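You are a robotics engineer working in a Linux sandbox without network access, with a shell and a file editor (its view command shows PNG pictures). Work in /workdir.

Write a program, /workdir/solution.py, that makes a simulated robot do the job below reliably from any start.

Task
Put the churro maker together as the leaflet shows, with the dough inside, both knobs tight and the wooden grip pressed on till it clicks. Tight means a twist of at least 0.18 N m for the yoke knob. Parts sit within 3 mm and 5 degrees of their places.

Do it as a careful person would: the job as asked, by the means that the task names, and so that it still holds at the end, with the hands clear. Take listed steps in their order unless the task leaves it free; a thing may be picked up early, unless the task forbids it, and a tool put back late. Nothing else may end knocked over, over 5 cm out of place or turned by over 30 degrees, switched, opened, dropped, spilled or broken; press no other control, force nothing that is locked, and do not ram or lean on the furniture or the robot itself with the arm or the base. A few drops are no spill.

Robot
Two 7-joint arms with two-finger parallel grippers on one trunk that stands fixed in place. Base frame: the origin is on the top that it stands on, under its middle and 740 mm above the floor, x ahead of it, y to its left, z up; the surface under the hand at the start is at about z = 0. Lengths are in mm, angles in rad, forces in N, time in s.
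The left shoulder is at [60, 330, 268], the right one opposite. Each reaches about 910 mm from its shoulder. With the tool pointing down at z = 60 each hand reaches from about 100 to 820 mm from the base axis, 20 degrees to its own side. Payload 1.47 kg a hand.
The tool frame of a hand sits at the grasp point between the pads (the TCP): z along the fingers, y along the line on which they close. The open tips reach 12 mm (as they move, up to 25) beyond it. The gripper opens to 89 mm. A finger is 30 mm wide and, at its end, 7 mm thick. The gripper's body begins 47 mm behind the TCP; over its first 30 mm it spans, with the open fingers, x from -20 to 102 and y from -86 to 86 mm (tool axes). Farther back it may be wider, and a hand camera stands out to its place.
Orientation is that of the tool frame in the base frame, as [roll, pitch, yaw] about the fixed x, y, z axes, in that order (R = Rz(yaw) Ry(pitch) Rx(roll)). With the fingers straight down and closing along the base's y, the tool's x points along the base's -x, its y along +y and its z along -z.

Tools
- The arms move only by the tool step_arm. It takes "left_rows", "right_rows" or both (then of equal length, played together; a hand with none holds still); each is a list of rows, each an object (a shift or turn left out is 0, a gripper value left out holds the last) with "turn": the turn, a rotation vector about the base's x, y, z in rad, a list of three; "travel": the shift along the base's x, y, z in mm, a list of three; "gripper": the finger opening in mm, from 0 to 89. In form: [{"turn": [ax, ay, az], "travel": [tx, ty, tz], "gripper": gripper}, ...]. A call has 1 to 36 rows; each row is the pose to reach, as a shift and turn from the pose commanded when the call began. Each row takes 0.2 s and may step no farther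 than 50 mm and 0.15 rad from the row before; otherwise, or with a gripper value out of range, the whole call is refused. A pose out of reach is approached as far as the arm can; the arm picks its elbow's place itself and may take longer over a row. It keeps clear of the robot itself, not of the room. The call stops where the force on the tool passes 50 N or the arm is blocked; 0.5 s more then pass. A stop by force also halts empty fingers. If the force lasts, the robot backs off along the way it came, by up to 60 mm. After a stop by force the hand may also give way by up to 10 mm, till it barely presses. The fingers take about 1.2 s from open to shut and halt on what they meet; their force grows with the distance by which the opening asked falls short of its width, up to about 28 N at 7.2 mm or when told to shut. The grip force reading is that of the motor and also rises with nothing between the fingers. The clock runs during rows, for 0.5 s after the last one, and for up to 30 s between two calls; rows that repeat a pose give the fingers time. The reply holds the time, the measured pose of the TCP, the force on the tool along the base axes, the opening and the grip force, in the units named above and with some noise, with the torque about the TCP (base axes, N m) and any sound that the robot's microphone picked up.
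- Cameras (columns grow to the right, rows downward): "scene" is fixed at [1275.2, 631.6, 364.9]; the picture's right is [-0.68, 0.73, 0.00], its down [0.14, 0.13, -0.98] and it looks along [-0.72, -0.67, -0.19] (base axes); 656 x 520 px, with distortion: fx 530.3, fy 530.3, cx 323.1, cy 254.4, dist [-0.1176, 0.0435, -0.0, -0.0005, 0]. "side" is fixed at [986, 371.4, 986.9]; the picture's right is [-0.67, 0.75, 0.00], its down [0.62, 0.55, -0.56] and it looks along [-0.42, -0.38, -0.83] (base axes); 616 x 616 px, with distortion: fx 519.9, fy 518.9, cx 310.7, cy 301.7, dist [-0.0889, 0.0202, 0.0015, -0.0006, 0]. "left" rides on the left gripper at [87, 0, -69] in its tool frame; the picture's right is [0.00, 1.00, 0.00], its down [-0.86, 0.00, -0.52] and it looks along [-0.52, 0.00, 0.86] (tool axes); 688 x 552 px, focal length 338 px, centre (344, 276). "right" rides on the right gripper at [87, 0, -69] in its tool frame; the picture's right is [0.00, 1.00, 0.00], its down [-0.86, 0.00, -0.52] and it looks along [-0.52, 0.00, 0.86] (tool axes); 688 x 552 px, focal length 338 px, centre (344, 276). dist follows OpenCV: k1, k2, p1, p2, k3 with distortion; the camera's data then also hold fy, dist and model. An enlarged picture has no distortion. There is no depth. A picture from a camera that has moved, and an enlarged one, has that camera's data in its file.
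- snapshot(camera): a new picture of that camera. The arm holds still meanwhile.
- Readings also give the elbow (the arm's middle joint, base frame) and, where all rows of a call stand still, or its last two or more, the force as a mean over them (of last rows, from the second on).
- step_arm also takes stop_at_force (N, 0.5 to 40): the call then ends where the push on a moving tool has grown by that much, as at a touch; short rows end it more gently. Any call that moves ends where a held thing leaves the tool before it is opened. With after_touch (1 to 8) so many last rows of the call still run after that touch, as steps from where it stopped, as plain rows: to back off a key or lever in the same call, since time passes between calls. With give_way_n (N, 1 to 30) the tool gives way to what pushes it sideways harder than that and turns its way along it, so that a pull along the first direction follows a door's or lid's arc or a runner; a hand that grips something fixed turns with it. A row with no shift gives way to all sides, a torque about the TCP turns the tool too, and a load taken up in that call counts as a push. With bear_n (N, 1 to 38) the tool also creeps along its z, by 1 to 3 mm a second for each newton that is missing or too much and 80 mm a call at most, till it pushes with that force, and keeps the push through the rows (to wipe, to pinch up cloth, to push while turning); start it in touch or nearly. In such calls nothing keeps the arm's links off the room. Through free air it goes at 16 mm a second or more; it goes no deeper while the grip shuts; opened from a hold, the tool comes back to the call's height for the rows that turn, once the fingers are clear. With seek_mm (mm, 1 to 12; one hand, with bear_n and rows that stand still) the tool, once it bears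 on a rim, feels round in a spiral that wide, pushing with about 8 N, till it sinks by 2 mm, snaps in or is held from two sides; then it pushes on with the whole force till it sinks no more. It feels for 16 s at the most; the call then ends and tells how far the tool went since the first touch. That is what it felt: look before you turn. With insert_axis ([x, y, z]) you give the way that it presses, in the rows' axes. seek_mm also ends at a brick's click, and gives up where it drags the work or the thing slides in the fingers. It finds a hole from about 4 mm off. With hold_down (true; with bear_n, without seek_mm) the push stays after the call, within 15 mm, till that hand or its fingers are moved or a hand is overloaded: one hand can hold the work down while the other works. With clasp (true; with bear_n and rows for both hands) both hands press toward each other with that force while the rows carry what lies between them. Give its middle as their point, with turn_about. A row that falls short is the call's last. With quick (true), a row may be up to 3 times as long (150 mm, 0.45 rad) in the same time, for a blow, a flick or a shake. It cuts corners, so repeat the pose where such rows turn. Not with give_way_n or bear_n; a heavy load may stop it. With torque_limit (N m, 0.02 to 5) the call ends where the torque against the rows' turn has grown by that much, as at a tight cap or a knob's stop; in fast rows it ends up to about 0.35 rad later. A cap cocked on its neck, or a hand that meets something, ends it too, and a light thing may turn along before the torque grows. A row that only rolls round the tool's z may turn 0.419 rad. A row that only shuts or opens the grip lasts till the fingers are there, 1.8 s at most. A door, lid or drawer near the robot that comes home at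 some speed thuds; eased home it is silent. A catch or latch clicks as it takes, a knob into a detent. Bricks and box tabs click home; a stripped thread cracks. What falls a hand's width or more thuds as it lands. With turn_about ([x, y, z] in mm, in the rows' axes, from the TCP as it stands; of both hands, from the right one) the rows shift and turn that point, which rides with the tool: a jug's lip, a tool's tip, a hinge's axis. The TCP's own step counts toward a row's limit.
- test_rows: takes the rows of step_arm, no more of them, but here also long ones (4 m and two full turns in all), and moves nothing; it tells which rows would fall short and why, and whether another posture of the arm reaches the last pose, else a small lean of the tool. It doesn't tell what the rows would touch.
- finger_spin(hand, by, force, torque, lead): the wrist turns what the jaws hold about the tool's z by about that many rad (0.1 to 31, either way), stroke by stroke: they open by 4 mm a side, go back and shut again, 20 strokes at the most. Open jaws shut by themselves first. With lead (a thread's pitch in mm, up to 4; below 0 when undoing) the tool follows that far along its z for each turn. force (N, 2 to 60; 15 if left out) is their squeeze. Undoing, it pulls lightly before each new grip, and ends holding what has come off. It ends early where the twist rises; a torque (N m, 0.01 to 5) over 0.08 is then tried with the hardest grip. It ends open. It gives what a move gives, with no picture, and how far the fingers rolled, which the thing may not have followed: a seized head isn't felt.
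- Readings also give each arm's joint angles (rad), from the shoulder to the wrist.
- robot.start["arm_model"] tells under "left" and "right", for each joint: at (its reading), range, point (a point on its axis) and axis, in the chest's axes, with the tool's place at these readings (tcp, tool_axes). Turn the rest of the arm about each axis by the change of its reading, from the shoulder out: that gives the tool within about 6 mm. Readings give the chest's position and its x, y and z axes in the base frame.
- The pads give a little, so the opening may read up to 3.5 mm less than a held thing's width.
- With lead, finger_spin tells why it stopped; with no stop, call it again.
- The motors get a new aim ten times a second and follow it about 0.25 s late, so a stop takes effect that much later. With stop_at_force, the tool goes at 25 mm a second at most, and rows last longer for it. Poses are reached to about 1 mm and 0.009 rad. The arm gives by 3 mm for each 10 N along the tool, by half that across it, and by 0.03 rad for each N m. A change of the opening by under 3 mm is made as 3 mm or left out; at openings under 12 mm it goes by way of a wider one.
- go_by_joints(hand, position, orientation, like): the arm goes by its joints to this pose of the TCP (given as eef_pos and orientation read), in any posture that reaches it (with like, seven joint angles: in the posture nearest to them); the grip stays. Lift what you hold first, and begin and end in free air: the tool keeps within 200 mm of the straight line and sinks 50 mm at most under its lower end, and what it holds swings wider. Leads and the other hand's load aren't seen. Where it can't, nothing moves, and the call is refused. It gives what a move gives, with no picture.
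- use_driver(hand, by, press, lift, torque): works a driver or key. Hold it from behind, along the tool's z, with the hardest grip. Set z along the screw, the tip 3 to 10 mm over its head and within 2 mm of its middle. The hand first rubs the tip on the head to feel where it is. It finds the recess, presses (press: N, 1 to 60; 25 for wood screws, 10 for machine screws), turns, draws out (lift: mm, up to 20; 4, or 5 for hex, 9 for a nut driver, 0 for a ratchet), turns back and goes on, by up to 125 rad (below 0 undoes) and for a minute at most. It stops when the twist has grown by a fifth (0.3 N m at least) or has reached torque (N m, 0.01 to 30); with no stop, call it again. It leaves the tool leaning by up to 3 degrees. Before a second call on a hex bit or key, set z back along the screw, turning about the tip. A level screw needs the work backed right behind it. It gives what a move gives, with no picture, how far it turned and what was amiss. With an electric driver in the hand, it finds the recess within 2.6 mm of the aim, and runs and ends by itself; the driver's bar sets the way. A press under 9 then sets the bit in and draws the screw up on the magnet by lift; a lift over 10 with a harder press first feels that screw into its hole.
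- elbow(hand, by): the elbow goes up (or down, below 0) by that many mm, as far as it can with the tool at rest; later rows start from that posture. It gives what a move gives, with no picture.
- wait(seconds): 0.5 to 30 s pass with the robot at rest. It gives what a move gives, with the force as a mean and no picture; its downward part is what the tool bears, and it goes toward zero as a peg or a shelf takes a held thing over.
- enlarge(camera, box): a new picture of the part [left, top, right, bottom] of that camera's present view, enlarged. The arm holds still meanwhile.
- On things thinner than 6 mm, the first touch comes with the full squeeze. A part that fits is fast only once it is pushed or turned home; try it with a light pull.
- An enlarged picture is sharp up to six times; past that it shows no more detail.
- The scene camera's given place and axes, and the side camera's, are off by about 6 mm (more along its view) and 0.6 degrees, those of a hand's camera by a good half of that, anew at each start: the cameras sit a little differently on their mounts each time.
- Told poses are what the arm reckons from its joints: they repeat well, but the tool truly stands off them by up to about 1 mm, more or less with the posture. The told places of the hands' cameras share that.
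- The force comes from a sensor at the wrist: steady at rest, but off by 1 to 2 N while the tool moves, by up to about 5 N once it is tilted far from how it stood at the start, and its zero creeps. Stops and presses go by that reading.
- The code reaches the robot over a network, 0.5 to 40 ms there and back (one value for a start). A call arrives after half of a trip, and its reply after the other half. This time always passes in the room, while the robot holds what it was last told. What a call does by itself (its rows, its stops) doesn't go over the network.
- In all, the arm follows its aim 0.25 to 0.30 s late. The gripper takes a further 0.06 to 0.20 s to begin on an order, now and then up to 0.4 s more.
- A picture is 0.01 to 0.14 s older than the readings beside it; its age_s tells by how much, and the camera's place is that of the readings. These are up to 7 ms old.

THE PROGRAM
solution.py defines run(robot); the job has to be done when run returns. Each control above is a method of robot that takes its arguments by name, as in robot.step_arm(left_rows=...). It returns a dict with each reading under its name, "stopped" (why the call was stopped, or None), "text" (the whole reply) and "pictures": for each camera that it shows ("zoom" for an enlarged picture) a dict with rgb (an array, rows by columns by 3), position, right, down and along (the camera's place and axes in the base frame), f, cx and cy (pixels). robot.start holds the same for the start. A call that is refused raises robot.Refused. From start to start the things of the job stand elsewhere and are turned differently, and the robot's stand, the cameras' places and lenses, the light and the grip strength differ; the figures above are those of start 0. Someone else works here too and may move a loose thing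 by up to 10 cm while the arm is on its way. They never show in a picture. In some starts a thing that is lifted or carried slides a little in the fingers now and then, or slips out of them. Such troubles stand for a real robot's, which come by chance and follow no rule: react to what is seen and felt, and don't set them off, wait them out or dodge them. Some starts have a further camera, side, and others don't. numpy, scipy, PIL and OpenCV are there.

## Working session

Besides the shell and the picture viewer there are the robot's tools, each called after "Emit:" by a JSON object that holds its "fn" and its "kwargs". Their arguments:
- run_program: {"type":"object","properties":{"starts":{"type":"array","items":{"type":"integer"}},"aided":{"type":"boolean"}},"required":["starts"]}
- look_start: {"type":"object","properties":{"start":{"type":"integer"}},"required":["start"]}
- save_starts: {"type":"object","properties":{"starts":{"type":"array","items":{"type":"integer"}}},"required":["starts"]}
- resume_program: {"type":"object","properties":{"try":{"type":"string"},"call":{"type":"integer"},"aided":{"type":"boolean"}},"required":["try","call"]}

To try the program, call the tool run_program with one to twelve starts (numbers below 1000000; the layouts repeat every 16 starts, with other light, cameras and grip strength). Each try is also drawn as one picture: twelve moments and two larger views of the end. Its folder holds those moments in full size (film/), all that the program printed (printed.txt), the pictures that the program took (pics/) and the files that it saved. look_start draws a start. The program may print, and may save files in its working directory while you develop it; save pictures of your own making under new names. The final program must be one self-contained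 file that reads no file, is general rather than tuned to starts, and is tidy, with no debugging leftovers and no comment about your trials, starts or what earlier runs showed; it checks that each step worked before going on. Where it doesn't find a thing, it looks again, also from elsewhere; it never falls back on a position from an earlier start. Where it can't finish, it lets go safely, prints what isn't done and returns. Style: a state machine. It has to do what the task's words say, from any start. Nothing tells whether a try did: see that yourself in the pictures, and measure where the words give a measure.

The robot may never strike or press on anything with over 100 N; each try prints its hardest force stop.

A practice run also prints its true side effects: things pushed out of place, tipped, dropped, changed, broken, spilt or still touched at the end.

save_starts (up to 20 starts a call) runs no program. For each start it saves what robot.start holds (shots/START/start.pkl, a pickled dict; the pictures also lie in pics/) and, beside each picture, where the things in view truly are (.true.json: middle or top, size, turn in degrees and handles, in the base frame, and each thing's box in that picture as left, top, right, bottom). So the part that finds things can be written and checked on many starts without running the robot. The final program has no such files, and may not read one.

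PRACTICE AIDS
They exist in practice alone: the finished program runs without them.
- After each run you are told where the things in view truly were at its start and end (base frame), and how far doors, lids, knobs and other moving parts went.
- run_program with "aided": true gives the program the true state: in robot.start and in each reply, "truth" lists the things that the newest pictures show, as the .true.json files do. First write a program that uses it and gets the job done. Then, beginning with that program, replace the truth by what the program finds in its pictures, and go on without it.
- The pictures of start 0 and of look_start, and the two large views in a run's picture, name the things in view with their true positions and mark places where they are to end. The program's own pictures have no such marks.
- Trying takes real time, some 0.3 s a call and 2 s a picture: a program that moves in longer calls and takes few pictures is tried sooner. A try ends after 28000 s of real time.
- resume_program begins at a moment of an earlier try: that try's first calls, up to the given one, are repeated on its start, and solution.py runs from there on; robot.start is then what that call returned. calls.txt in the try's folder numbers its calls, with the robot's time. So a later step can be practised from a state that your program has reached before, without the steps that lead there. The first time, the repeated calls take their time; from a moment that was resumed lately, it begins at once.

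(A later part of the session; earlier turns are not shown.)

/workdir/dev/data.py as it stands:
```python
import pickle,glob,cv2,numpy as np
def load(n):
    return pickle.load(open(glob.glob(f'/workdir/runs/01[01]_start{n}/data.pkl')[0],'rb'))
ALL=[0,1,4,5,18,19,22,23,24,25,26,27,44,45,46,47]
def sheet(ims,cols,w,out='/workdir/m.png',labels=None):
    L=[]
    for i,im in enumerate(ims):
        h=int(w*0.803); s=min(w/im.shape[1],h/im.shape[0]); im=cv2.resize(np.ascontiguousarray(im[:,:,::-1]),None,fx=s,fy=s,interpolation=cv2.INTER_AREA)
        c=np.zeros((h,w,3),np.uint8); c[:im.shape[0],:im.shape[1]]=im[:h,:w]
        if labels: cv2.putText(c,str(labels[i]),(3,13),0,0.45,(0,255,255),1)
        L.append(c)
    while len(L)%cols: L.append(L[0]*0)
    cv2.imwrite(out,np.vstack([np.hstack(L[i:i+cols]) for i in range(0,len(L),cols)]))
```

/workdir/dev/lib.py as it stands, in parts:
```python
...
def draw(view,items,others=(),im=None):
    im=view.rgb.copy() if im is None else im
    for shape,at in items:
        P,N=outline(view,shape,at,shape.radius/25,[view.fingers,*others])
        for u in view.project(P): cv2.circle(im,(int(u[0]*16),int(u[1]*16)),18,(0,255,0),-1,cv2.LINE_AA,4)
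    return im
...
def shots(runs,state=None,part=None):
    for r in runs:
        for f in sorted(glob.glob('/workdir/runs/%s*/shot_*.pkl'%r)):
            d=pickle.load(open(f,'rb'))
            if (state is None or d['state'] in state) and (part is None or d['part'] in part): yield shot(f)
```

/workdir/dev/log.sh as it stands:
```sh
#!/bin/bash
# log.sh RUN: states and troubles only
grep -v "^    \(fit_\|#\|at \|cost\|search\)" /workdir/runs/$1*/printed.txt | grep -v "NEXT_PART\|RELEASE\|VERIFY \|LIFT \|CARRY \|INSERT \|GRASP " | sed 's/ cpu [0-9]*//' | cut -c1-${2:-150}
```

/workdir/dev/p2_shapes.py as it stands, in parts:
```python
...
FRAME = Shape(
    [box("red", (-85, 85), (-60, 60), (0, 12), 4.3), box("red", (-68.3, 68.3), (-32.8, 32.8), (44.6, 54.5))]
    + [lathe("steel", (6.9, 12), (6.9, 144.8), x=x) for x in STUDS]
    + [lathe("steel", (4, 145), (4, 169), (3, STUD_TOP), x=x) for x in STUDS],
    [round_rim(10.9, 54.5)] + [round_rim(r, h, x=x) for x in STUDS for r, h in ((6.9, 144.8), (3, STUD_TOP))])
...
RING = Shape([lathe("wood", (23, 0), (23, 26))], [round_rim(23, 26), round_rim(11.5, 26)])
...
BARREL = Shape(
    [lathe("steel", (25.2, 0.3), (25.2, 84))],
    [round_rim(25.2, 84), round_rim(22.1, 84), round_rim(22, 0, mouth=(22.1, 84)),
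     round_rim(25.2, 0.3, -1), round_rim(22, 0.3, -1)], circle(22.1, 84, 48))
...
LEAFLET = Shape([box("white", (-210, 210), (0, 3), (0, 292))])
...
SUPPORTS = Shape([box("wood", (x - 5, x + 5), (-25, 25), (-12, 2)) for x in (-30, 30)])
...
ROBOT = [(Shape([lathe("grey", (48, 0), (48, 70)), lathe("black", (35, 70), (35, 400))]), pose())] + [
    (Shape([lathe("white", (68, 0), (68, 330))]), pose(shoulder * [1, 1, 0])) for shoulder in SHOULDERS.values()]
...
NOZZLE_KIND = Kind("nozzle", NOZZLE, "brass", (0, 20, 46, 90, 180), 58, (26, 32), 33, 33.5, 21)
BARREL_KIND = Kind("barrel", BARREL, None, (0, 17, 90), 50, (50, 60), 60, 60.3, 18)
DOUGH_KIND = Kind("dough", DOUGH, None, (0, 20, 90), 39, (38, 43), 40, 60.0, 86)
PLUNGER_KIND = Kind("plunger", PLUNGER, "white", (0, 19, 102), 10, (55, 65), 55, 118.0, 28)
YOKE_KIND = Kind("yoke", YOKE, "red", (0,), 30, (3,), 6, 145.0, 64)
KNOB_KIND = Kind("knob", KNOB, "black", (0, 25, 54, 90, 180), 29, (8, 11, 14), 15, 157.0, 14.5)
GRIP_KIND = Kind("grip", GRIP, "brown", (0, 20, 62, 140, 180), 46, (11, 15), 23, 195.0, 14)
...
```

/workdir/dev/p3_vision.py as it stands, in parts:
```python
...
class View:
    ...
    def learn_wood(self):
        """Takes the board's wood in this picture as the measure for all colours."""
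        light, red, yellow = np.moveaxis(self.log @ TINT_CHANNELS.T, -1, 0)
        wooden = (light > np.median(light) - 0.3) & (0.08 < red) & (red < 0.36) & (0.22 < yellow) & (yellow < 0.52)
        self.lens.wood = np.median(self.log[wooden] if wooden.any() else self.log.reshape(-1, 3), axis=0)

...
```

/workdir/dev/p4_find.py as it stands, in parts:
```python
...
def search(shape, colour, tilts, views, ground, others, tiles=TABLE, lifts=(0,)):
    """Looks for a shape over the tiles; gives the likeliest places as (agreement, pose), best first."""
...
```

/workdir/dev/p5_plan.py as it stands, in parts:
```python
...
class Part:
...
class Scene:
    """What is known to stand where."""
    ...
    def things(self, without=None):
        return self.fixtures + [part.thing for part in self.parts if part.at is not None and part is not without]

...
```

View /workdir/m.png

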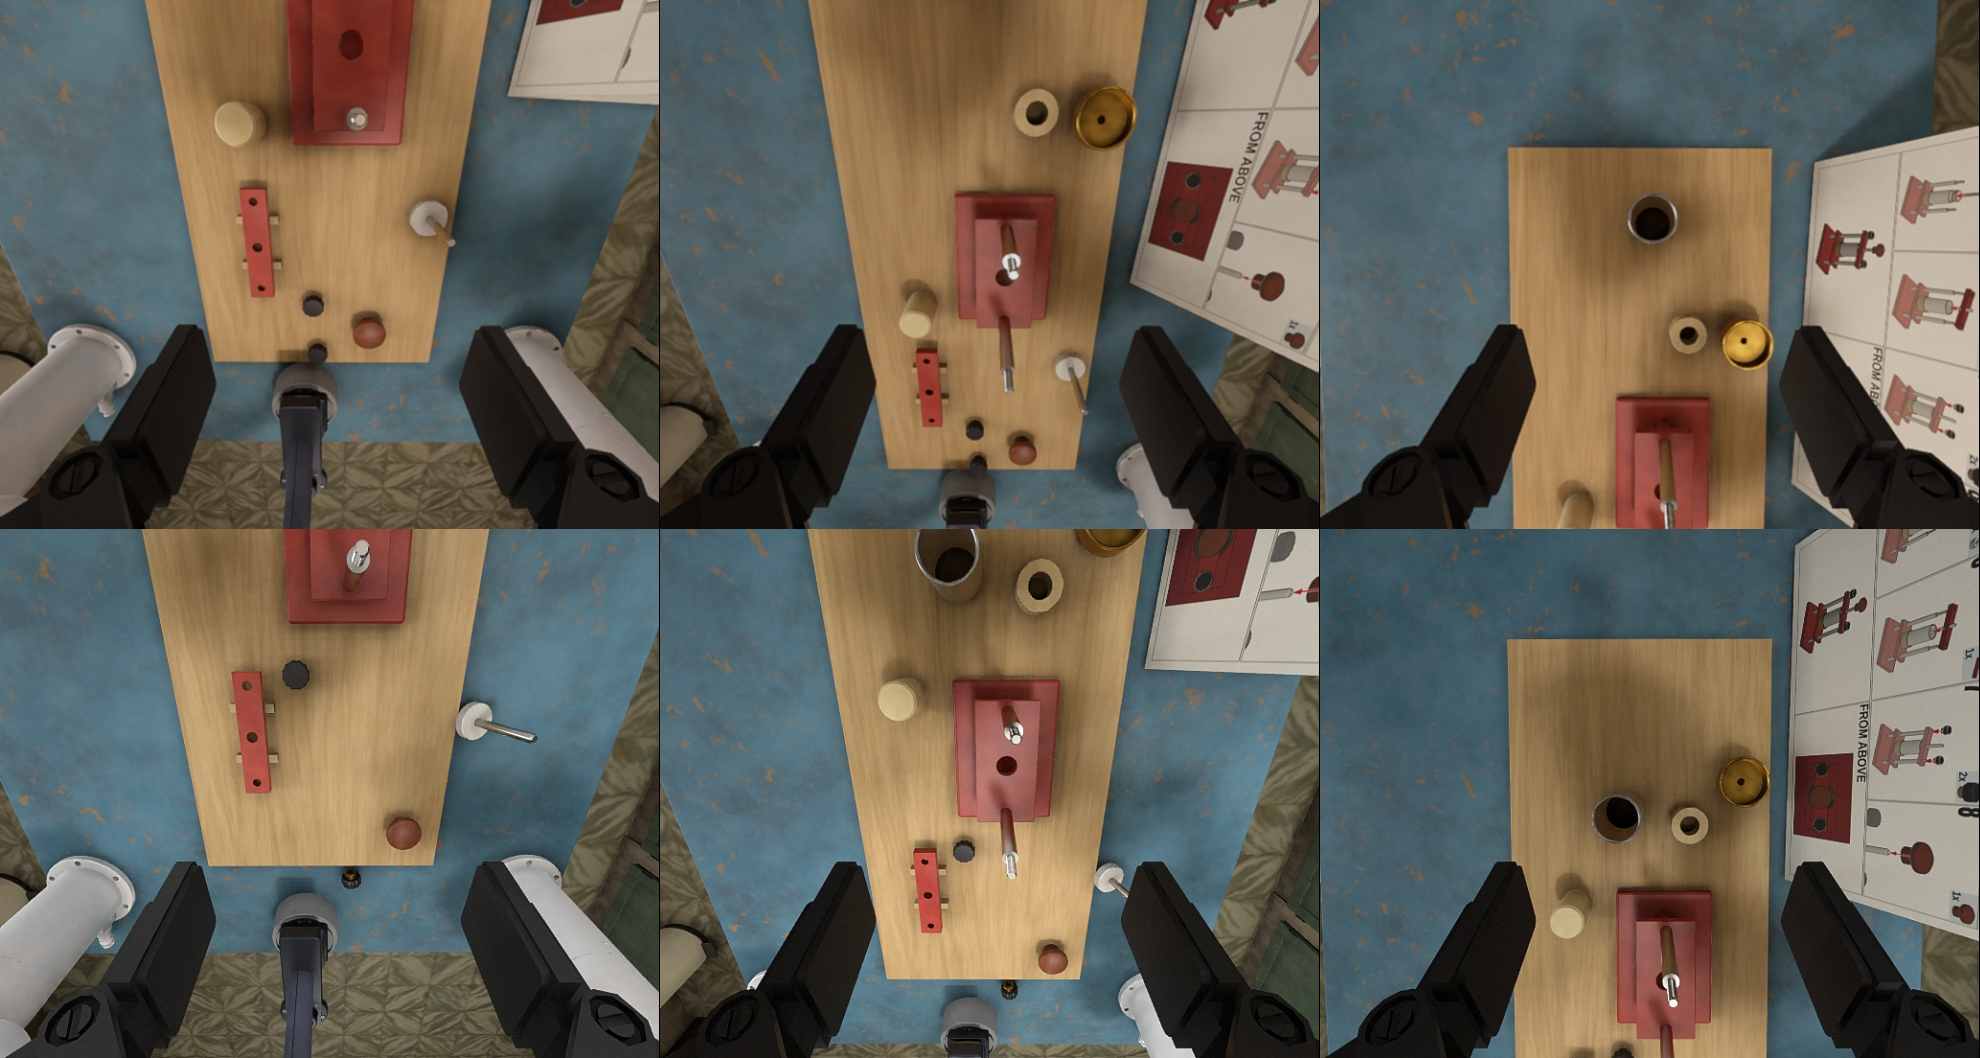

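```bash
cd /workdir/dev; cat > x.py <<'E'
from lib import *
def state(run,call):
    f=[f for f in sorted(glob.glob('/workdir/runs/%s*/state_*.pkl'%run)) if int(f[-8:-4])<=call][-1]
    return pickle.load(open(f,'rb'))
_FIX = dict(FRAME=FRAME, LEAFLET=LEAFLET, RING=RING, SUPPORTS=SUPPORTS)
def scene_of(run,call):
    d=state(run,call); parts=[Part(k) for k in (NOZZLE_KIND,BARREL_KIND,DOUGH_KIND,PLUNGER_KIND,YOKE_KIND,KNOB_KIND,KNOB_KIND,GRIP_KIND)]
    sc=Scene(parts); sc.board,sc.frame=d['board'],d['frame']; sc.fixtures=[*ROBOT]+[(_FIX[n],at) for n,at in d['fixtures']]
    for p,v in zip(parts,d['parts']): p.at,p.last_seen,p.done=v
    return sc
if __name__=='__main__':
    ims=[]
    S=list(islice(shots(['020_start49'],['survey']),3)); sc=scene_of('020_start49',20); V=[s['view'] for s in S]; [v.learn_wood() for v in V]
    sc.parts[1].at=None
    r=search(BARREL,None,(0,),V,sc.ground,sc.things()); print([(s,at[:3,3]) for s,at in r[:3]])
    for v in V: ims.append(draw(v,[(BARREL,r[0][1])],sc.things(),draw(v,sc.fixtures[4:5])))
    S=[s for s in shots(['020_start62'],['locate'],['barrel']) if s['view'].is_wide]; print([s['call'] for s in S])
    sheet(ims+[s['view'].rgb for s in S[4:13]],4,495,labels=['']*3+[s['call'] for s in S[4:13]])
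E
cat >> lib.py <<'E'
def state(run,call):
    f=[f for f in sorted(glob.glob('/workdir/runs/%s*/state_*.pkl'%run)) if int(f[-8:-4])<=call][-1]
    return pickle.load(open(f,'rb'))
_FIX = dict(FRAME=FRAME, LEAFLET=LEAFLET, RING=RING, SUPPORTS=SUPPORTS)
def scene_of(run,call):
    d=state(run,call); parts=[Part(k) for k in (NOZZLE_KIND,BARREL_KIND,DOUGH_KIND,PLUNGER_KIND,YOKE_KIND,KNOB_KIND,KNOB_KIND,GRIP_KIND)]
    sc=Scene(parts); sc.board,sc.frame=d['board'],d['frame']; sc.fixtures=[*ROBOT]+[(_FIX[n],at) for n,at in d['fixtures']]
    for p,v in zip(parts,d['parts']): p.at,p.last_seen,p.done=v
    return sc
E
OMP_NUM_THREADS=1 python x.py
```

```text
[(np.float64(0.7739948437999002), array([ 6.26479525e+02, -3.37099733e+02, -3.00000013e-01])), (np.float64(0.7056469978989445), array([694.52028431,  -6.7373784 ,  11.70000296])), (np.float64(0.42280424571149755), array([ 72.5619826 , 173.94109235,  -0.29999999]))]
[43, 47, 72, 76, 93, 96, 99, 103, 108, 113, 129, 133, 139, 143, 150, 154, 164, 168, 172, 176, 180, 184, 204, 208, 214, 218, 224, 228, 234, 238, 242, 246, 250, 254, 263, 267, 276, 280]
```

View /workdir/m.png

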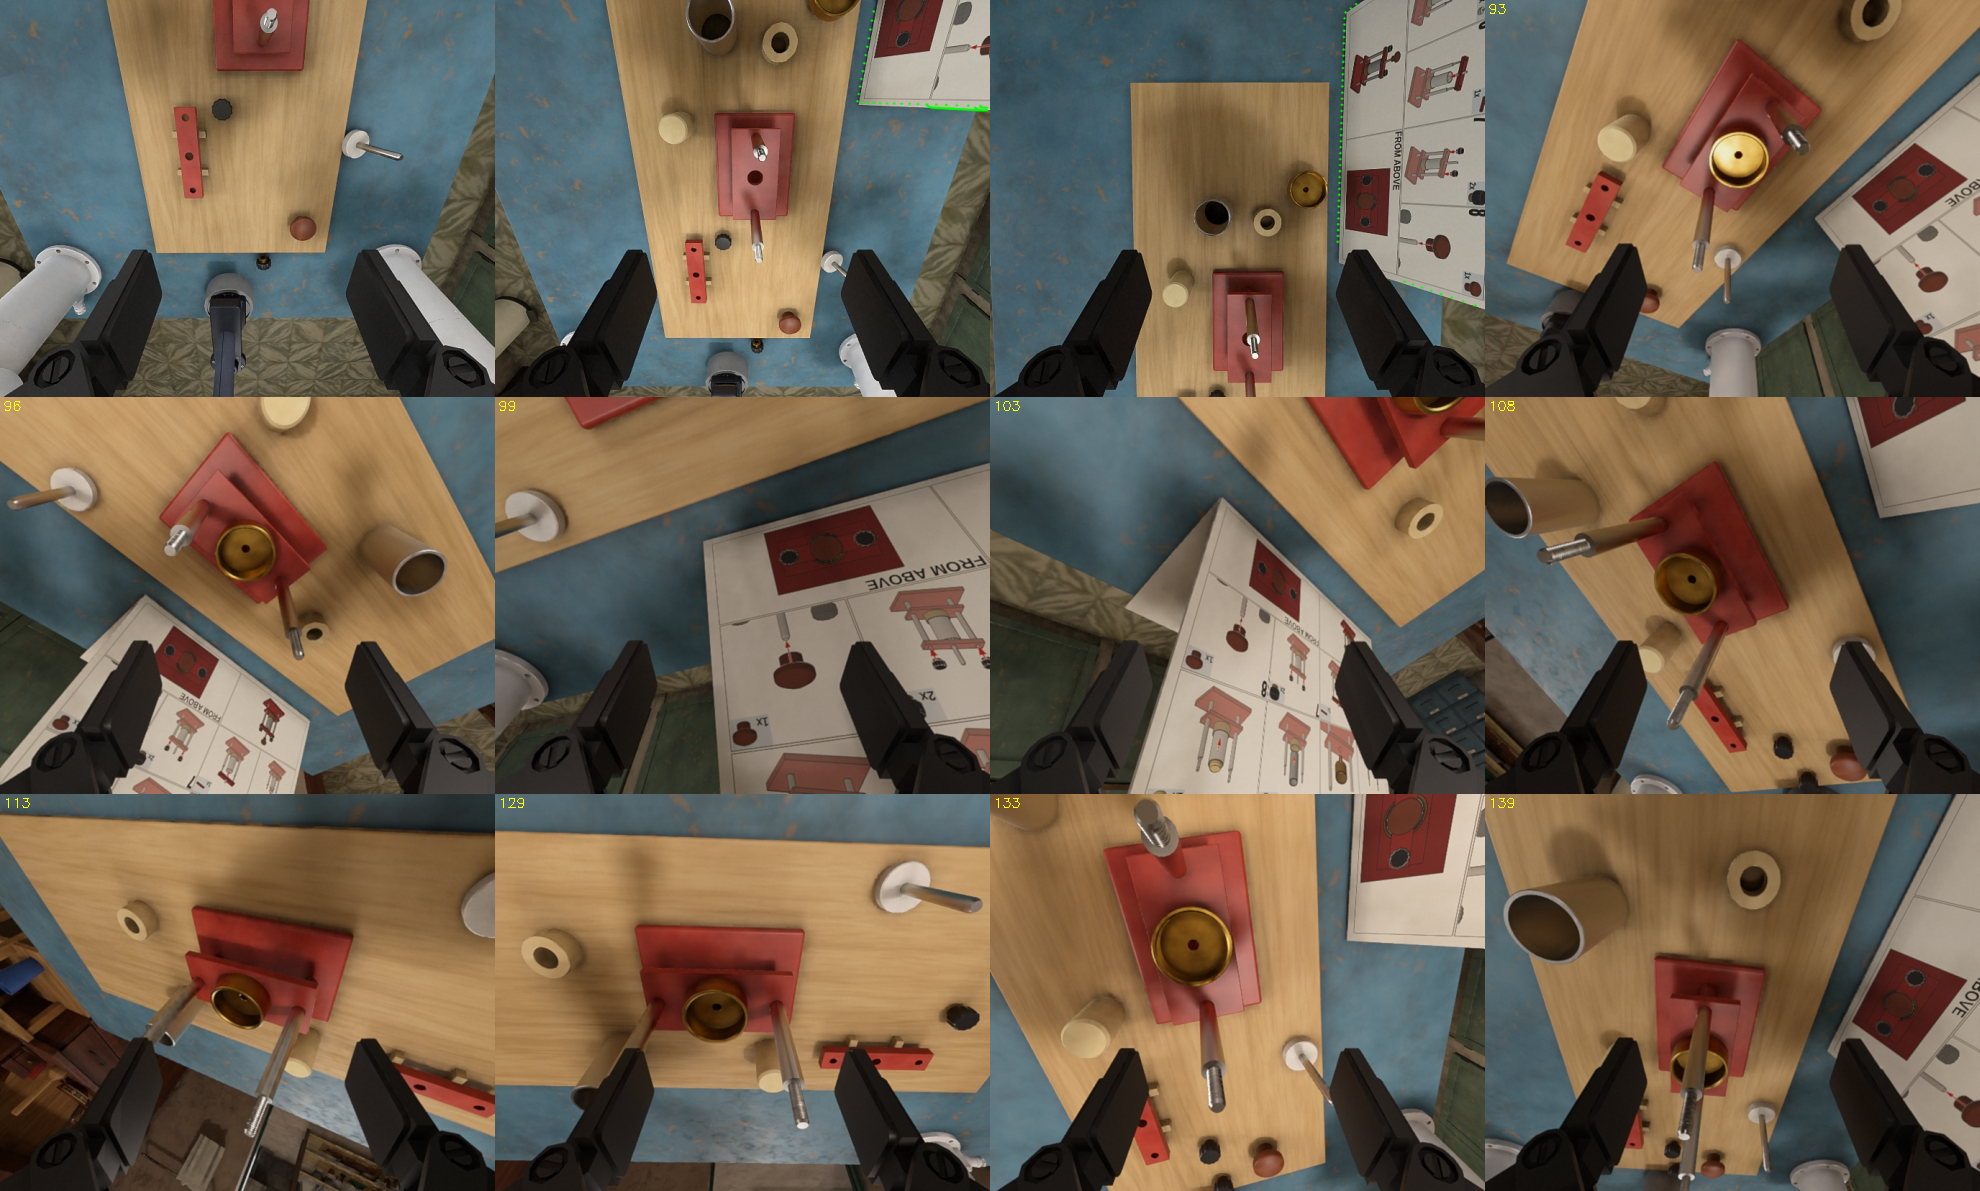

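```bash
cd /workdir/dev; cat exp.py; cut -c1-220 ../runs/021*/printed.txt | head -70
```

```text
import re, pickle
def run(robot):
    np.set_printoptions(precision=0, suppress=True, linewidth=200)
    cell = Workcell(robot, []); out = []
    def go(hand, goal):
        cell.arm = cell.arms[hand]; cell.arm.rest(0.5); cell.travel(goal, 45); r = cell.arm.reply
        print(hand, r[hand + "_eef_pos"], "elbow", r[hand + "_elbow"], r[hand + "_joint angles"])
    for mover in ("left", "right"):
        other = OTHER[mover]; s = SIDES[other]
        go(mover, pose([330, 100 * s, 300], tool_axes(0)))
        for r, z, b in ((270, 330, 0.85), (450, 260, 0.8)):
            go(other, pose((SHOULDERS[other] + turn(UP * -s * b) @ [r, 0, 0]) * [1, 1, 0] + z * UP, tool_axes(-s * b)))
            for yaw in (-2.4, -1.6, 0, 1.2):
                go(mover, pose([300, 0, 200], tool_axes(yaw * s)))
                arm = cell.arm
                for zz in (45, 150, 260):
                    line = []
                    for aim in ((60, -330), (150, -400), (20, -200)):
                        a, e = pose([300, 0, zz], arm.aim[:3, :3]), pose([aim[0], aim[1] * s, zz], arm.aim[:3, :3])
                        P = [pose(a[:3, 3] + t * (e[:3, 3] - a[:3, 3]), a[:3, :3]) for t in np.linspace(0, 0.95, 36)]
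                        t = robot.test_rows(**arm.rows(P, arm.aim))["text"]
                        m = re.search(r"\(row (\d+): ([^;]*);", t)
                        if m:
                            p = P[int(m.group(1)) - 1]; out.append((mover, r, p, m.group(2), arm.reply[other + "_elbow"]))
                            line.append("%s d%.0f %s" % (p[:2, 3], np.linalg.norm(p[:2, 3] - SHOULDERS[other][:2]), m.group(2)[-12:]))
                        else: line.append("free")
                    print("   yaw", yaw, "z", zz, " | ".join(line))
        go(other, pose([330, -200 * s, 300], tool_axes(0)) if False else pose((SHOULDERS[other] + turn(UP * -s * 0.8) @ [400, 0, 0]) * [1, 1, 0] + 260 * UP, tool_axes(-s * 0.8)))
        if mover == "left": go("left", pose([350, 500, 300], tool_axes(0.5))); go("right", pose([330, -100, 300], tool_axes(0)))
    pickle.dump(out, open("lim.pkl", "wb"))
left [330.4, 99.8, 300.0] elbow [-27.2, 334.2, 553.0] [0.26, -0.457, 0.365, 2.241, 0.159, 1.333, 0.55]
right [238.1, -532.8, 329.9] elbow [-123.1, -321.0, 501.9] [-0.171, -0.824, -0.429, 2.344, -0.311, 1.573, 0.377]
left [299.6, -0.4, 199.9] elbow [51.0, 320.1, 565.0] [0.672, -0.175, 0.264, 2.307, 0.049, 1.007, -1.497]
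   yaw -2.4 z 45 [ 157. -197.] d164 robot's body | [ 210. -239.] d176 robot's body | [  80. -157.] d174 he other arm
   yaw -2.4 z 150 [ 189. -152.] d220 he other arm | [ 198. -271.] d150 he other arm | [ 125. -125.] d215 he other arm
   yaw -2.4 z 260 [ 163. -188.] d175 he other arm | [ 170. -347.] d111 is stretched | [ 125. -125.] d215 he other arm
left [300.1, 0.7, 200.6] elbow [46.0, 319.0, 565.1] [0.599, -0.185, 0.326, 2.311, 0.072, 1.005, -0.714]
   yaw -1.6 z 45 [ 150. -206.] d153 he other arm | [ 190. -293.] d135 robot's body | [  80. -157.] d174 he other arm
   yaw -1.6 z 150 [ 157. -197.] d164 he other arm | [ 186. -304.] d129 he other arm | [ 125. -125.] d215 he other arm
   yaw -1.6 z 260 [ 150. -206.] d153 he other arm | [ 174. -337.] d114 he other arm | [  95. -147.] d187 he other arm
left [300.0, 0.2, 200.1] elbow [40.0, 313.0, 564.9] [0.447, -0.194, 0.475, 2.309, 0.105, 1.009, 0.859]
   yaw 0 z 45 [ 150. -206.] d153 he other arm | [ 186. -304.] d129 robot's body | [  80. -157.] d174 he other arm
   yaw 0 z 150 [ 157. -197.] d164 he other arm | [ 186. -304.] d129 he other arm | [  87. -152.] d180 he other arm
   yaw 0 z 260 [ 137. -224.] d131 he other arm | [ 170. -347.] d111 is stretched | [  95. -147.] d187 he other arm
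left [299.8, 0.2, 199.6] elbow [34.0, 307.1, 563.9] [0.319, -0.206, 0.595, 2.306, 0.138, 1.016, 2.032]
   yaw 1.2 z 45 [ 150. -206.] d153 he other arm | [ 186. -304.] d129 robot's body | [  80. -157.] d174 he other arm
   yaw 1.2 z 150 [ 157. -197.] d164 he other arm | [ 178. -326.] d118 he other arm | [  95. -147.] d187 he other arm
   yaw 1.2 z 260 [ 144. -215.] d142 he other arm | [ 178. -326.] d118 he other arm | [  80. -157.] d174 he other arm
right [373.2, -652.9, 259.9] elbow [62.1, -368.0, 563.0] [0.04, -0.122, -0.803, 2.04, -0.098, 1.189, 0.077]
left [300.1, -0.6, 200.1] elbow [50.0, 319.1, 564.8] [0.651, -0.176, 0.281, 2.307, 0.056, 1.005, -1.501]
   yaw -2.4 z 45 [ 157. -197.] d164 robot's body | [ 210. -239.] d176 robot's body | [  72. -163.] d168 he other arm
   yaw -2.4 z 150 [ 176. -170.] d198 he other arm | [ 202. -261.] d158 he other arm | [ 133. -119.] d223 he other arm
   yaw -2.4 z 260 [ 176. -170.] d198 he other arm | [ 170. -347.] d111 is stretched | [ 133. -119.] d223 he other arm
left [299.8, -0.3, 200.6] elbow [45.9, 318.1, 565.0] [0.581, -0.185, 0.346, 2.311, 0.073, 1.004, -0.717]
   yaw -1.6 z 45 [ 144. -215.] d142 robot's body | [ 190. -293.] d135 robot's body | [  72. -163.] d168 he other arm
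   yaw -1.6 z 150 [ 144. -215.] d142 he other arm | [ 186. -304.] d129 he other arm | [ 110. -136.] d201 he other arm
   yaw -1.6 z 260 [ 150. -206.] d153 he other arm | [ 178. -326.] d118 he other arm | [ 118. -130.] d208 he other arm
left [300.0, -0.1, 199.9] elbow [38.9, 312.2, 564.0] [0.429, -0.195, 0.492, 2.311, 0.108, 1.005, 0.853]
   yaw 0 z 45 [ 137. -224.] d131 he other arm | [ 186. -304.] d129 robot's body | [  72. -163.] d168 he other arm
   yaw 0 z 150 [ 150. -206.] d153 he other arm | [ 182. -315.] d123 he other arm | [  87. -152.] d180 he other arm
   yaw 0 z 260 [ 150. -206.] d153 he other arm | [ 170. -347.] d111 is stretched | [  95. -147.] d187 he other arm
left [299.9, 0.1, 200.1] elbow [32.0, 307.2, 563.0] [0.3, -0.213, 0.613, 2.309, 0.145, 1.012, 2.026]
   yaw 1.2 z 45 [ 137. -224.] d131 he other arm | [ 186. -304.] d129 robot's body | [  72. -163.] d168 he other arm
   yaw 1.2 z 150 [ 144. -215.] d142 he other arm | [ 182. -315.] d123 he other arm | [  95. -147.] d187 he other arm
   yaw 1.2 z 260 [ 144. -215.] d142 he other arm | [ 170. -347.] d111 he other arm | [  87. -152.] d180 he other arm
right [339.0, -617.1, 260.3] elbow [-0.0, -363.9, 558.0] [-0.002, -0.34, -0.709, 2.203, -0.236, 1.211, 0.201]
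left [349.8, 500.6, 299.6] elbow [-47.0, 341.2, 545.9] [-0.077, -0.531, -0.363, 2.293, -0.182, 1.351, 0.145]
right [329.7, -100.1, 300.1] elbow [-3.0, -369.1, 556.1] [0.614, -0.428, 0.079, 2.248, 0.03, 1.318, 0.681]
right [329.9, -100.3, 300.0] elbow [-3.0, -369.1, 556.1] [0.613, -0.428, 0.073, 2.248, 0.037, 1.318, 0.674]
left [238.3, 533.3, 329.9] elbow [-112.1, 303.0, 509.0] [-0.269, -0.789, -0.377, 2.344, -0.26, 1.553, 0.318]
right [300.5, 0.4, 199.7] elbow [61.9, -328.9, 566.1] [0.976, -0.171, -0.031, 2.311, -0.01, 1.0, -1.447]
   yaw -2.4 z 45 [157. 197.] d164 he other arm | [206. 250.] d167 robot's body | [ 80. 157.] d174 he other arm
   yaw -2.4 z 150 [189. 152.] d220 he other arm | [214. 228.] d185 he other arm | [110. 136.] d201 he other arm
   yaw -2.4 z 260 [170. 179.] d187 he other arm | [170. 347.] d111 is stretched | [133. 119.] d223 he other arm
right [299.3, -0.1, 200.1] elbow [58.8, -328.0, 565.9] [0.899, -0.175, 0.042, 2.313, 0.009, 1.002, -0.67]
   yaw -1.6 z 45 [150. 206.] d153 he other arm | [190. 293.] d135 he other arm | [ 80. 157.] d174 he other arm
   yaw -1.6 z 150 [157. 197.] d164 he other arm | [186. 304.] d129 he other arm | [133. 119.] d223 he other arm
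   yaw -1.6 z 260 [157. 197.] d164 he other arm | [186. 304.] d129 he other arm | [110. 136.] d201 he other arm
right [299.7, 0.1, 199.6] elbow [55.9, -325.1, 566.0] [0.82, -0.173, 0.119, 2.311, 0.021, 1.002, 0.922]
   yaw 0 z 45 [150. 206.] d153 he other arm | [182. 315.] d123 robot's body | [ 80. 157.] d174 he other arm
   yaw 0 z 150 [163. 188.] d175 he other arm | [190. 293.] d135 he other arm | [ 95. 147.] d187 he other arm
   yaw 0 z 260 [144. 215.] d142 he other arm | [170. 347.] d111 is stretched | [102. 141.] d194 he other arm
right [299.9, -0.3, 200.3] elbow [52.0, -321.0, 565.0] [0.698, -0.176, 0.234, 2.307, 0.047, 1.007, 2.103]
   yaw 1.2 z 45 [150. 206.] d153 he other arm | [190. 293.] d135 he other arm | [ 80. 157.] d174 he other arm
   yaw 1.2 z 150 [163. 188.] d175 he other arm | [178. 326.] d118 he other arm | [102. 141.] d194 he other arm
   yaw 1.2 z 260 [144. 215.] d142 he other arm | [182. 315.] d123 he other arm | [ 80. 157.] d174 he other arm
left [373.8, 652.2, 260.4] elbow [65.9, 361.9, 564.1] [-0.134, -0.106, -0.637, 2.042, -0.072, 1.187, 0.056]
right [299.9, 0.4, 199.5] elbow [64.0, -330.0, 566.1] [1.009, -0.173, -0.061, 2.313, -0.017, 1.0, -1.436]
   yaw -2.4 z 45 [157. 197.] d164 robot's body | [206. 250.] d167 robot's body | [ 80. 157.] d174 he other arm
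   yaw -2.4 z 150 [183. 161.] d209 he other arm | [198. 271.] d150 he other arm | [133. 119.] d223 he other arm
   yaw -2.4 z 260 [183. 161.] d209 he other arm | [170. 347.] d111 is stretched | [140. 114.] d230 he other arm
right [300.6, 0.4, 200.1] elbow [60.9, -327.9, 566.0] [0.93, -0.171, 0.01, 2.309, 0.003, 1.002, -0.663]
   yaw -1.6 z 45 [144. 215.] d142 he other arm | [190. 293.] d135 robot's body | [ 80. 157.] d174 he other arm
   yaw -1.6 z 150 [157. 197.] d164 he other arm | [186. 304.] d129 he other arm | [118. 130.] d208 he other arm
   yaw -1.6 z 260 [157. 197.] d164 he other arm | [174. 337.] d114 he other arm | [125. 125.] d215 he other arm
right [300.1, -0.3, 200.0] elbow [53.9, -324.1, 565.9] [0.773, -0.178, 0.161, 2.314, 0.037, 1.0, 0.908]
   yaw 0 z 45 [144. 215.] d142 he other arm | [182. 315.] d123 he other arm | [ 80. 157.] d174 he other arm
   yaw 0 z 150 [157. 197.] d164 he other arm | [182. 315.] d123 he other arm | [ 95. 147.] d187 he other arm
   yaw 0 z 260 [150. 206.] d153 he other arm | [170. 347.] d111 is stretched | [102. 141.] d194 he other arm
right [300.1, -0.1, 200.5] elbow [48.9, -320.0, 565.1] [0.651, -0.18, 0.278, 2.309, 0.059, 1.007, 2.093]
```

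```bash
cd /workdir/dev; ./log.sh 020_start48 200 | tail -40 | head -30; grep -h "other arm\|itself\|trunk" ../runs/0{18,20}*/printed.txt | cut -c1-170 | sed 's/[0-9]\+/N/g' | sort | uniq -c
```

```text
    test: left hand would fall short: row 2, 3, 4, 5, 6, 7, 8, 9 (row 2: the arm would meet the other arm; short by 28.0 mm and 0.0 rad; another posture of the arm reache
    test: left hand would fall short: row 2, 3, 4, 5, 6, 7, 8, 9, 10 (row 2: the arm would meet the other arm; short by 29.0 mm and 0.0 rad; another posture of the arm re
    test: left hand would fall short: row 2, 3, 4, 5, 6, 7, 8, 9, 10, 11 (row 2: the arm would meet the other arm; short by 30.0 mm and 0.0 rad; another posture of the ar
    test: left hand would fall short: row 2, 3, 4, 5, 6, 7, 8, 9, 10, 11, 12 (row 2: the arm would meet the other arm; short by 16.0 mm and 0.0 rad; another posture of th
    test: left hand would fall short: row 2, 3, 4, 5, 6, 7, 8, 9, 10 (row 2: the arm would meet the other arm; short by 29.0 mm and 0.0 rad; another posture of the arm re
    test: left hand would fall short: row 2, 3, 4, 5, 6, 7, 8, 9, 10, 11, 12, 13, 14, 15, 16, 17, 18 (row 2: the arm would meet the other arm; short by 17.0 mm and 0.0 ra
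    test: left hand would fall short: row 2, 3, 4, 5, 6, 7, 8, 9, 10, 11, 12 (row 2: the arm would meet the other arm; short by 16.0 mm and 0.0 rad; another posture of th
    test: left hand would fall short: row 2, 3, 4, 5, 6, 7, 8, 9, 10, 11 (row 2: the arm would meet the other arm; short by 30.0 mm and 0.0 rad; another posture of the ar
    test: left hand would fall short: row 2, 3, 4, 5, 6, 7, 8, 9, 10, 11, 12, 13 (row 2: the arm would meet the other arm; short by 17.0 mm and 0.0 rad; another posture o
    test: left hand would fall short: row 2, 3, 4, 5, 6, 7, 8, 9, 10 (row 2: the arm would meet the other arm; short by 29.0 mm and 0.0 rad; another posture of the arm re
    test: left hand would fall short: row 2, 3, 4, 5, 6, 7, 8, 9, 10, 11 (row 2: the arm would meet the other arm; short by 30.0 mm and 0.0 rad; another posture of the ar
SET_DOWN: there is no room to set the knob down
[ 492.1 #315] RECOVER knob left
RECOVER: the arm fell short of its goal
[ 510.7 #322] RECOVER knob left
RECOVER: the arm fell short of its goal
[ 515.3 #327] RECOVER knob left
RECOVER: the arm fell short of its goal
[ 519.9 #332] RECOVER knob left
RECOVER: the arm fell short of its goal
[ 524.5 #337] RECOVER knob left
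RECOVER: the arm fell short of its goal
[ 528.9 #342] RECOVER knob left
RECOVER: the arm fell short of its goal
[ 533.5 #347] RECOVER knob left
RECOVER: the arm fell short of its goal
[ 537.7 #352] RECOVER knob left
RECOVER: the arm fell short of its goal
[ 542.0 #357] RECOVER knob left
RECOVER: the arm fell short of its goal
      1     test: left hand would fall short: row N, N, N (row N: the arm would meet the other arm; short by N.N mm and N.N rad; another posture of the arm reaches the last 
      5     test: left hand would fall short: row N, N, N, N, N (row N: the arm would meet the other arm; short by N.N mm and N.N rad; another posture of the arm reaches 
      2     test: left hand would fall short: row N, N, N, N, N, N (row N: the arm would meet the other arm; short by N.N mm and N.N rad; another posture of the arm reac
      2     test: left hand would fall short: row N, N, N, N, N, N, N (row N: the arm would meet the other arm; short by N.N mm and N.N rad; another posture of the arm 
      2     test: left hand would fall short: row N, N, N, N, N, N, N (row N: the arm would meet the other arm; short by N.N mm and N.N rad; another posture of the arm reaches
      2     test: left hand would fall short: row N, N, N, N, N, N, N (row N: the arm would meet the other arm; short by N.N mm and N.N rad; another posture of the arm reaches t
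      3     test: left hand would fall short: row N, N, N, N, N, N, N, N (row N: the arm would meet the other arm; short by N.N mm and N.N rad; another posture of the 
      1     test: left hand would fall short: row N, N, N, N, N, N, N, N (row N: the arm would meet the other arm; short by N.N mm and N.N rad; another posture of the arm reach
      3     test: left hand would fall short: row N, N, N, N, N, N, N, N (row N: the arm would meet the other arm; short by N.N mm and N.N rad; another posture of the arm reache
      3     test: left hand would fall short: row N, N, N, N, N, N, N, N, N (row N: the arm would meet the other arm; short by N.N mm and N.N rad; another posture of 
      1     test: left hand would fall short: row N, N, N, N, N, N, N, N, N (row N: the arm would meet the other arm; short by N.N mm and N.N rad; another posture of the a
      1     test: left hand would fall short: row N, N, N, N, N, N, N, N, N (row N: the arm would meet the other arm; short by N.N mm and N.N rad; another posture of the arm 
      7     test: left hand would fall short: row N, N, N, N, N, N, N, N, N (row N: the arm would meet the other arm; short by N.N mm and N.N rad; another posture of the arm re
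      4     test: left hand would fall short: row N, N, N, N, N, N, N, N, N, N (row N: the arm would meet the other arm; short by N.N mm and N.N rad; another posture of the ar
      2     test: left hand would fall short: row N, N, N, N, N, N, N, N, N, N, N (row N: the arm would meet the other arm; short by N.N mm and N.N rad; another pos
      3     test: left hand would fall short: row N, N, N, N, N, N, N, N, N, N, N (row N: the arm would meet the other arm; short by N.N mm and N.N rad; another posture of th
      1     test: left hand would fall short: row N, N, N, N, N, N, N, N, N, N, N, N (row N: the arm would meet the other arm; short by N.N mm and N.N rad; another
      2     test: left hand would fall short: row N, N, N, N, N, N, N, N, N, N, N, N (row N: the arm would meet the other arm; short by N.N mm and N.N rad; another pos
      2     test: left hand would fall short: row N, N, N, N, N, N, N, N, N, N, N, N (row N: the arm would meet the other arm; short by N.N mm and N.N rad; another posture o
      1     test: left hand would fall short: row N, N, N, N, N, N, N, N, N, N, N, N, N (row N: the arm would meet the other arm; short by N.N mm and N.N rad; ano
      1     test: left hand would fall short: row N, N, N, N, N, N, N, N, N, N, N, N, N (row N: the arm would meet the other arm; short by N.N mm and N.N rad; anot
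      1     test: left hand would fall short: row N, N, N, N, N, N, N, N, N, N, N, N, N (row N: the arm would meet the other arm; short by N.N mm and N.N rad; another postu
      1     test: left hand would fall short: row N, N, N, N, N, N, N, N, N, N, N, N, N, N (row N: the arm would meet the other arm; short by N.N mm and N.N rad;
      1     test: left hand would fall short: row N, N, N, N, N, N, N, N, N, N, N, N, N, N (row N: the arm would meet the other arm; short by N.N mm and N.N rad; another
      1     test: left hand would fall short: row N, N, N, N, N, N, N, N, N, N, N, N, N, N, N (row N: the arm would meet the other arm; short by N.N mm and N.N rad; ano
      1     test: left hand would fall short: row N, N, N, N, N, N, N, N, N, N, N, N, N, N, N, N, N (row N: the arm would meet the other arm; short by N.N mm and N.N ra
```

```bash
cd /workdir/dev; grep -v "^    \(fit_\|#\|search\|test\)" ../runs/020_start53/printed.txt | grep -v "NEXT_PART" | cut -c1-170 | sed -n 1,200p | grep -n "" | sed -n 1,130p | cut -d: -f2- | grep -v "RELEASE\|VERIFY \|LIFT \|CARRY \|INSERT "
```

```text
[   0.0 #0 cpu 0] SURVEY nozzle left
    frame [509.6 -54.4  12. ] tilt 0.0 yaw 0 [('nozzle', [693.0, -147.0, 33.0]), ('barrel', [813.0, -21.0, 54.0]), ('dough', [702.0, 64.0, 41.0]), ('plunger', [306.0, -14
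[  42.5 #16 cpu 83] LOCATE nozzle right
    at [ 688.  -132.4   17.2] tilt 47.0 yaw -72  | true err [-0.   0.5  0.1] tilt 46
[  79.8 #24 cpu 89] GRASP nozzle right
    cost 90 hold [23.2  0.  27.2] tilt 45.0 yaw 0 w 56.0 sq 27.9 F [-0.4 -0.4  0.1]
[  94.4 #31 cpu 89] SET_DOWN nozzle right
[ 109.0 #39 cpu 91] LOCATE nozzle right
    at [479.4  89.9  12. ] tilt 0.0 yaw -1  | true err [-0.6  0.9 -0.2] tilt 0
[ 117.7 #47 cpu 97] GRASP nozzle right
    cost 7 hold [ 0.1  0.  47.8] tilt 0.0 yaw 0 w 56.3 sq 27.3 F [-0.3 -0.4  0.3]
[ 146.0 #63 cpu 98] LOCATE barrel right
    at [813.9 -20.7  11.7] tilt 0.0 yaw 3  | true err [-0.1  1.3 -1.1] tilt 0
[ 154.1 #71 cpu 102] GRASP barrel right
    cost 100 hold [-38.6  -0.   50.8] tilt 39.9 yaw 0 w 48.4 sq 26.9 F [-0.7 -0.1  0. ]
[ 169.2 #78 cpu 102] SET_DOWN barrel right
[ 182.2 #86 cpu 104] LOCATE barrel right
    at [479.3  91.3  11.7] tilt 0.0 yaw -3  | true err [-0.7  0.3 -1.2] tilt 0
[ 189.4 #94 cpu 110] GRASP barrel right
    cost 8 hold [-0.   0.  73.2] tilt 0.0 yaw 0 w 49.7 sq 27.7 F [-0.3  0.2 -0.1]
[ 217.0 #110 cpu 111] LOCATE dough right
    at [701.3  63.   12. ] tilt 0.0 yaw -6  | true err [-0.7 -0.  -0. ] tilt 0
[ 246.0 #126 cpu 116] GRASP dough left
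    cost 10 hold [-0.3 -0.  62.3] tilt 0.1 yaw 0 w 34.4 sq 3.9 F [0.4 0.1 1.2]
[ 275.2 #143 cpu 117] LOCATE plunger left
    at [ 305.6 -147.8   12. ] tilt 0.0 yaw 3  | true err [-0.4  0.2  0. ] tilt 0
[ 283.3 #151 cpu 122] GRASP plunger left
    cost 12 hold [-0.3 -0.  79.8] tilt 0.1 yaw 0 w 10.1 sq 28.5 F [0.  0.3 0. ]
CARRY: stopped in row 12 (left hand): the held thing left the tool; the commanded pose is now the measured one
[ 300.8 #160 cpu 123] RECOVER plunger left
[ 310.0 #164 cpu 123] LOCATE plunger left
    at [ 387.1 -108.4   35.6] tilt 75.9 yaw 17  | true err [-0.5 -0.5 -1.4] tilt 102
[ 329.5 #178 cpu 130] GRASP plunger left
    cost 129 hold [32.4 -0.  52.1] tilt 50.1 yaw 0 w 10.1 sq 28.0 F [-0.2  0.9  0.1]
[ 341.2 #185 cpu 130] SET_DOWN plunger left
[ 355.3 #193 cpu 132] LOCATE plunger left
    at [297.1 -95.8  12. ] tilt 0.0 yaw 5  | true err [-0.9  0.2 -0. ] tilt 0
[ 365.6 #201 cpu 138] GRASP plunger left
    cost 8 hold [-0.4  0.  80.5] tilt 0.1 yaw 0 w 10.1 sq 27.9 F [0.1 0.5 0. ]
[ 395.2 #217 cpu 139] LOCATE yoke left
    at [308.9  49.8  24. ] tilt 0.0 yaw -0  | true err [-1.1 -0.2  0. ] tilt 0
[ 402.2 #225 cpu 141] GRASP yoke left
    cost 9 hold [ 0.2  0.  27.3] tilt 0.0 yaw 0 w 30.1 sq 27.8 F [ 0.   0.  -0.1]
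[ 430.8 #242 cpu 141] LOCATE knob left
    at [ 179.2 -179.3   12. ] tilt 0.0 yaw -13  | true err [-0.8  0.7 -0.5] tilt 0
[ 438.6 #251 cpu 146] GRASP knob left
    cost 15 hold [ 0.3  0.  32.2] tilt 0.1 yaw 0 w 28.8 sq 27.9 F [0.  0.2 0.1]
[ 462.7 #266 cpu 147] TIGHTEN knob left
VERIFY: the knob is not seen in its place
[ 626.9 #272 cpu 147] LOCATE knob left
    at [565.2 -55.  169. ] tilt 0.0 yaw -0  | true err [-0.8  0.  -0.5] tilt 0
[ 633.5 #280 cpu 149] LOCATE knob left
    at [ 234.6 -199.7   11.4] tilt 89.6 yaw -66  | true err [-1.2  0.8 -1.6] tilt 90
[ 640.0 #288 cpu 152] GRASP knob left
    cost 225 hold [-14.9   0.   16.7] tilt 90.0 yaw 180 w 26.8 sq 28.5 F [-0.1  0.4  0. ]
[ 651.5 #295 cpu 152] SET_DOWN knob left
[ 662.9 #303 cpu 153] LOCATE knob left
    at [ 248.9 -140.3   23.5] tilt 89.3 yaw -140  | true err [ 0.1 -0.4 -1.4] tilt 90
[ 677.7 #313 cpu 157] GRASP knob right
    cost 233 hold [15.3  0.  19.4] tilt 89.8 yaw -180 w 28.1 sq 28.0 F [-0.1  0.1  0.2]
[ 689.6 #320 cpu 157] SET_DOWN knob right
[ 700.7 #328 cpu 158] LOCATE knob right
    at [ 290.4 -140.1   26.2] tilt 90.0 yaw -109  | true err [-1.5  0.2  1.2] tilt 90
[ 715.7 #338 cpu 162] GRASP knob left
    cost 145 hold [-14.8  -0.   30.1] tilt 56.9 yaw 0 w 26.8 sq 28.1 F [ 0.2 -0.1  0.2]
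[ 728.2 #345 cpu 162] SET_DOWN knob left
[ 740.8 #353 cpu 163] LOCATE knob left
    at [ 279.3 -141.6   12. ] tilt 0.0 yaw -6  | true err [ 0.3  0.4 -0.5] tilt 0
[ 748.4 #361 cpu 166] GRASP knob left
    cost 12 hold [ 0.2  0.  32.9] tilt 0.2 yaw 0 w 28.8 sq 28.1 F [0.3 0.3 0.3]
[ 769.7 #374 cpu 167] TIGHTEN knob left
[ 923.7 #380 cpu 167] LOCATE grip left
    at [120.5 -71.9  12. ] tilt 0.0 yaw -2  | true err [-0.5  0.1 -0.5] tilt 0
[ 933.4 #388 cpu 171] GRASP grip left
    cost 6 hold [ 0.2  0.  34.9] tilt 0.0 yaw 0 w 45.5 sq 27.1 F [0.1 0.2 0.1]
[ 956.8 #401 cpu 172] HOLD_ROD grip left
[ 970.8 #408 cpu 172] PRESS grip left
[ 991.3 #422 cpu 173] FINISH grip left
The churro maker is put together.
```

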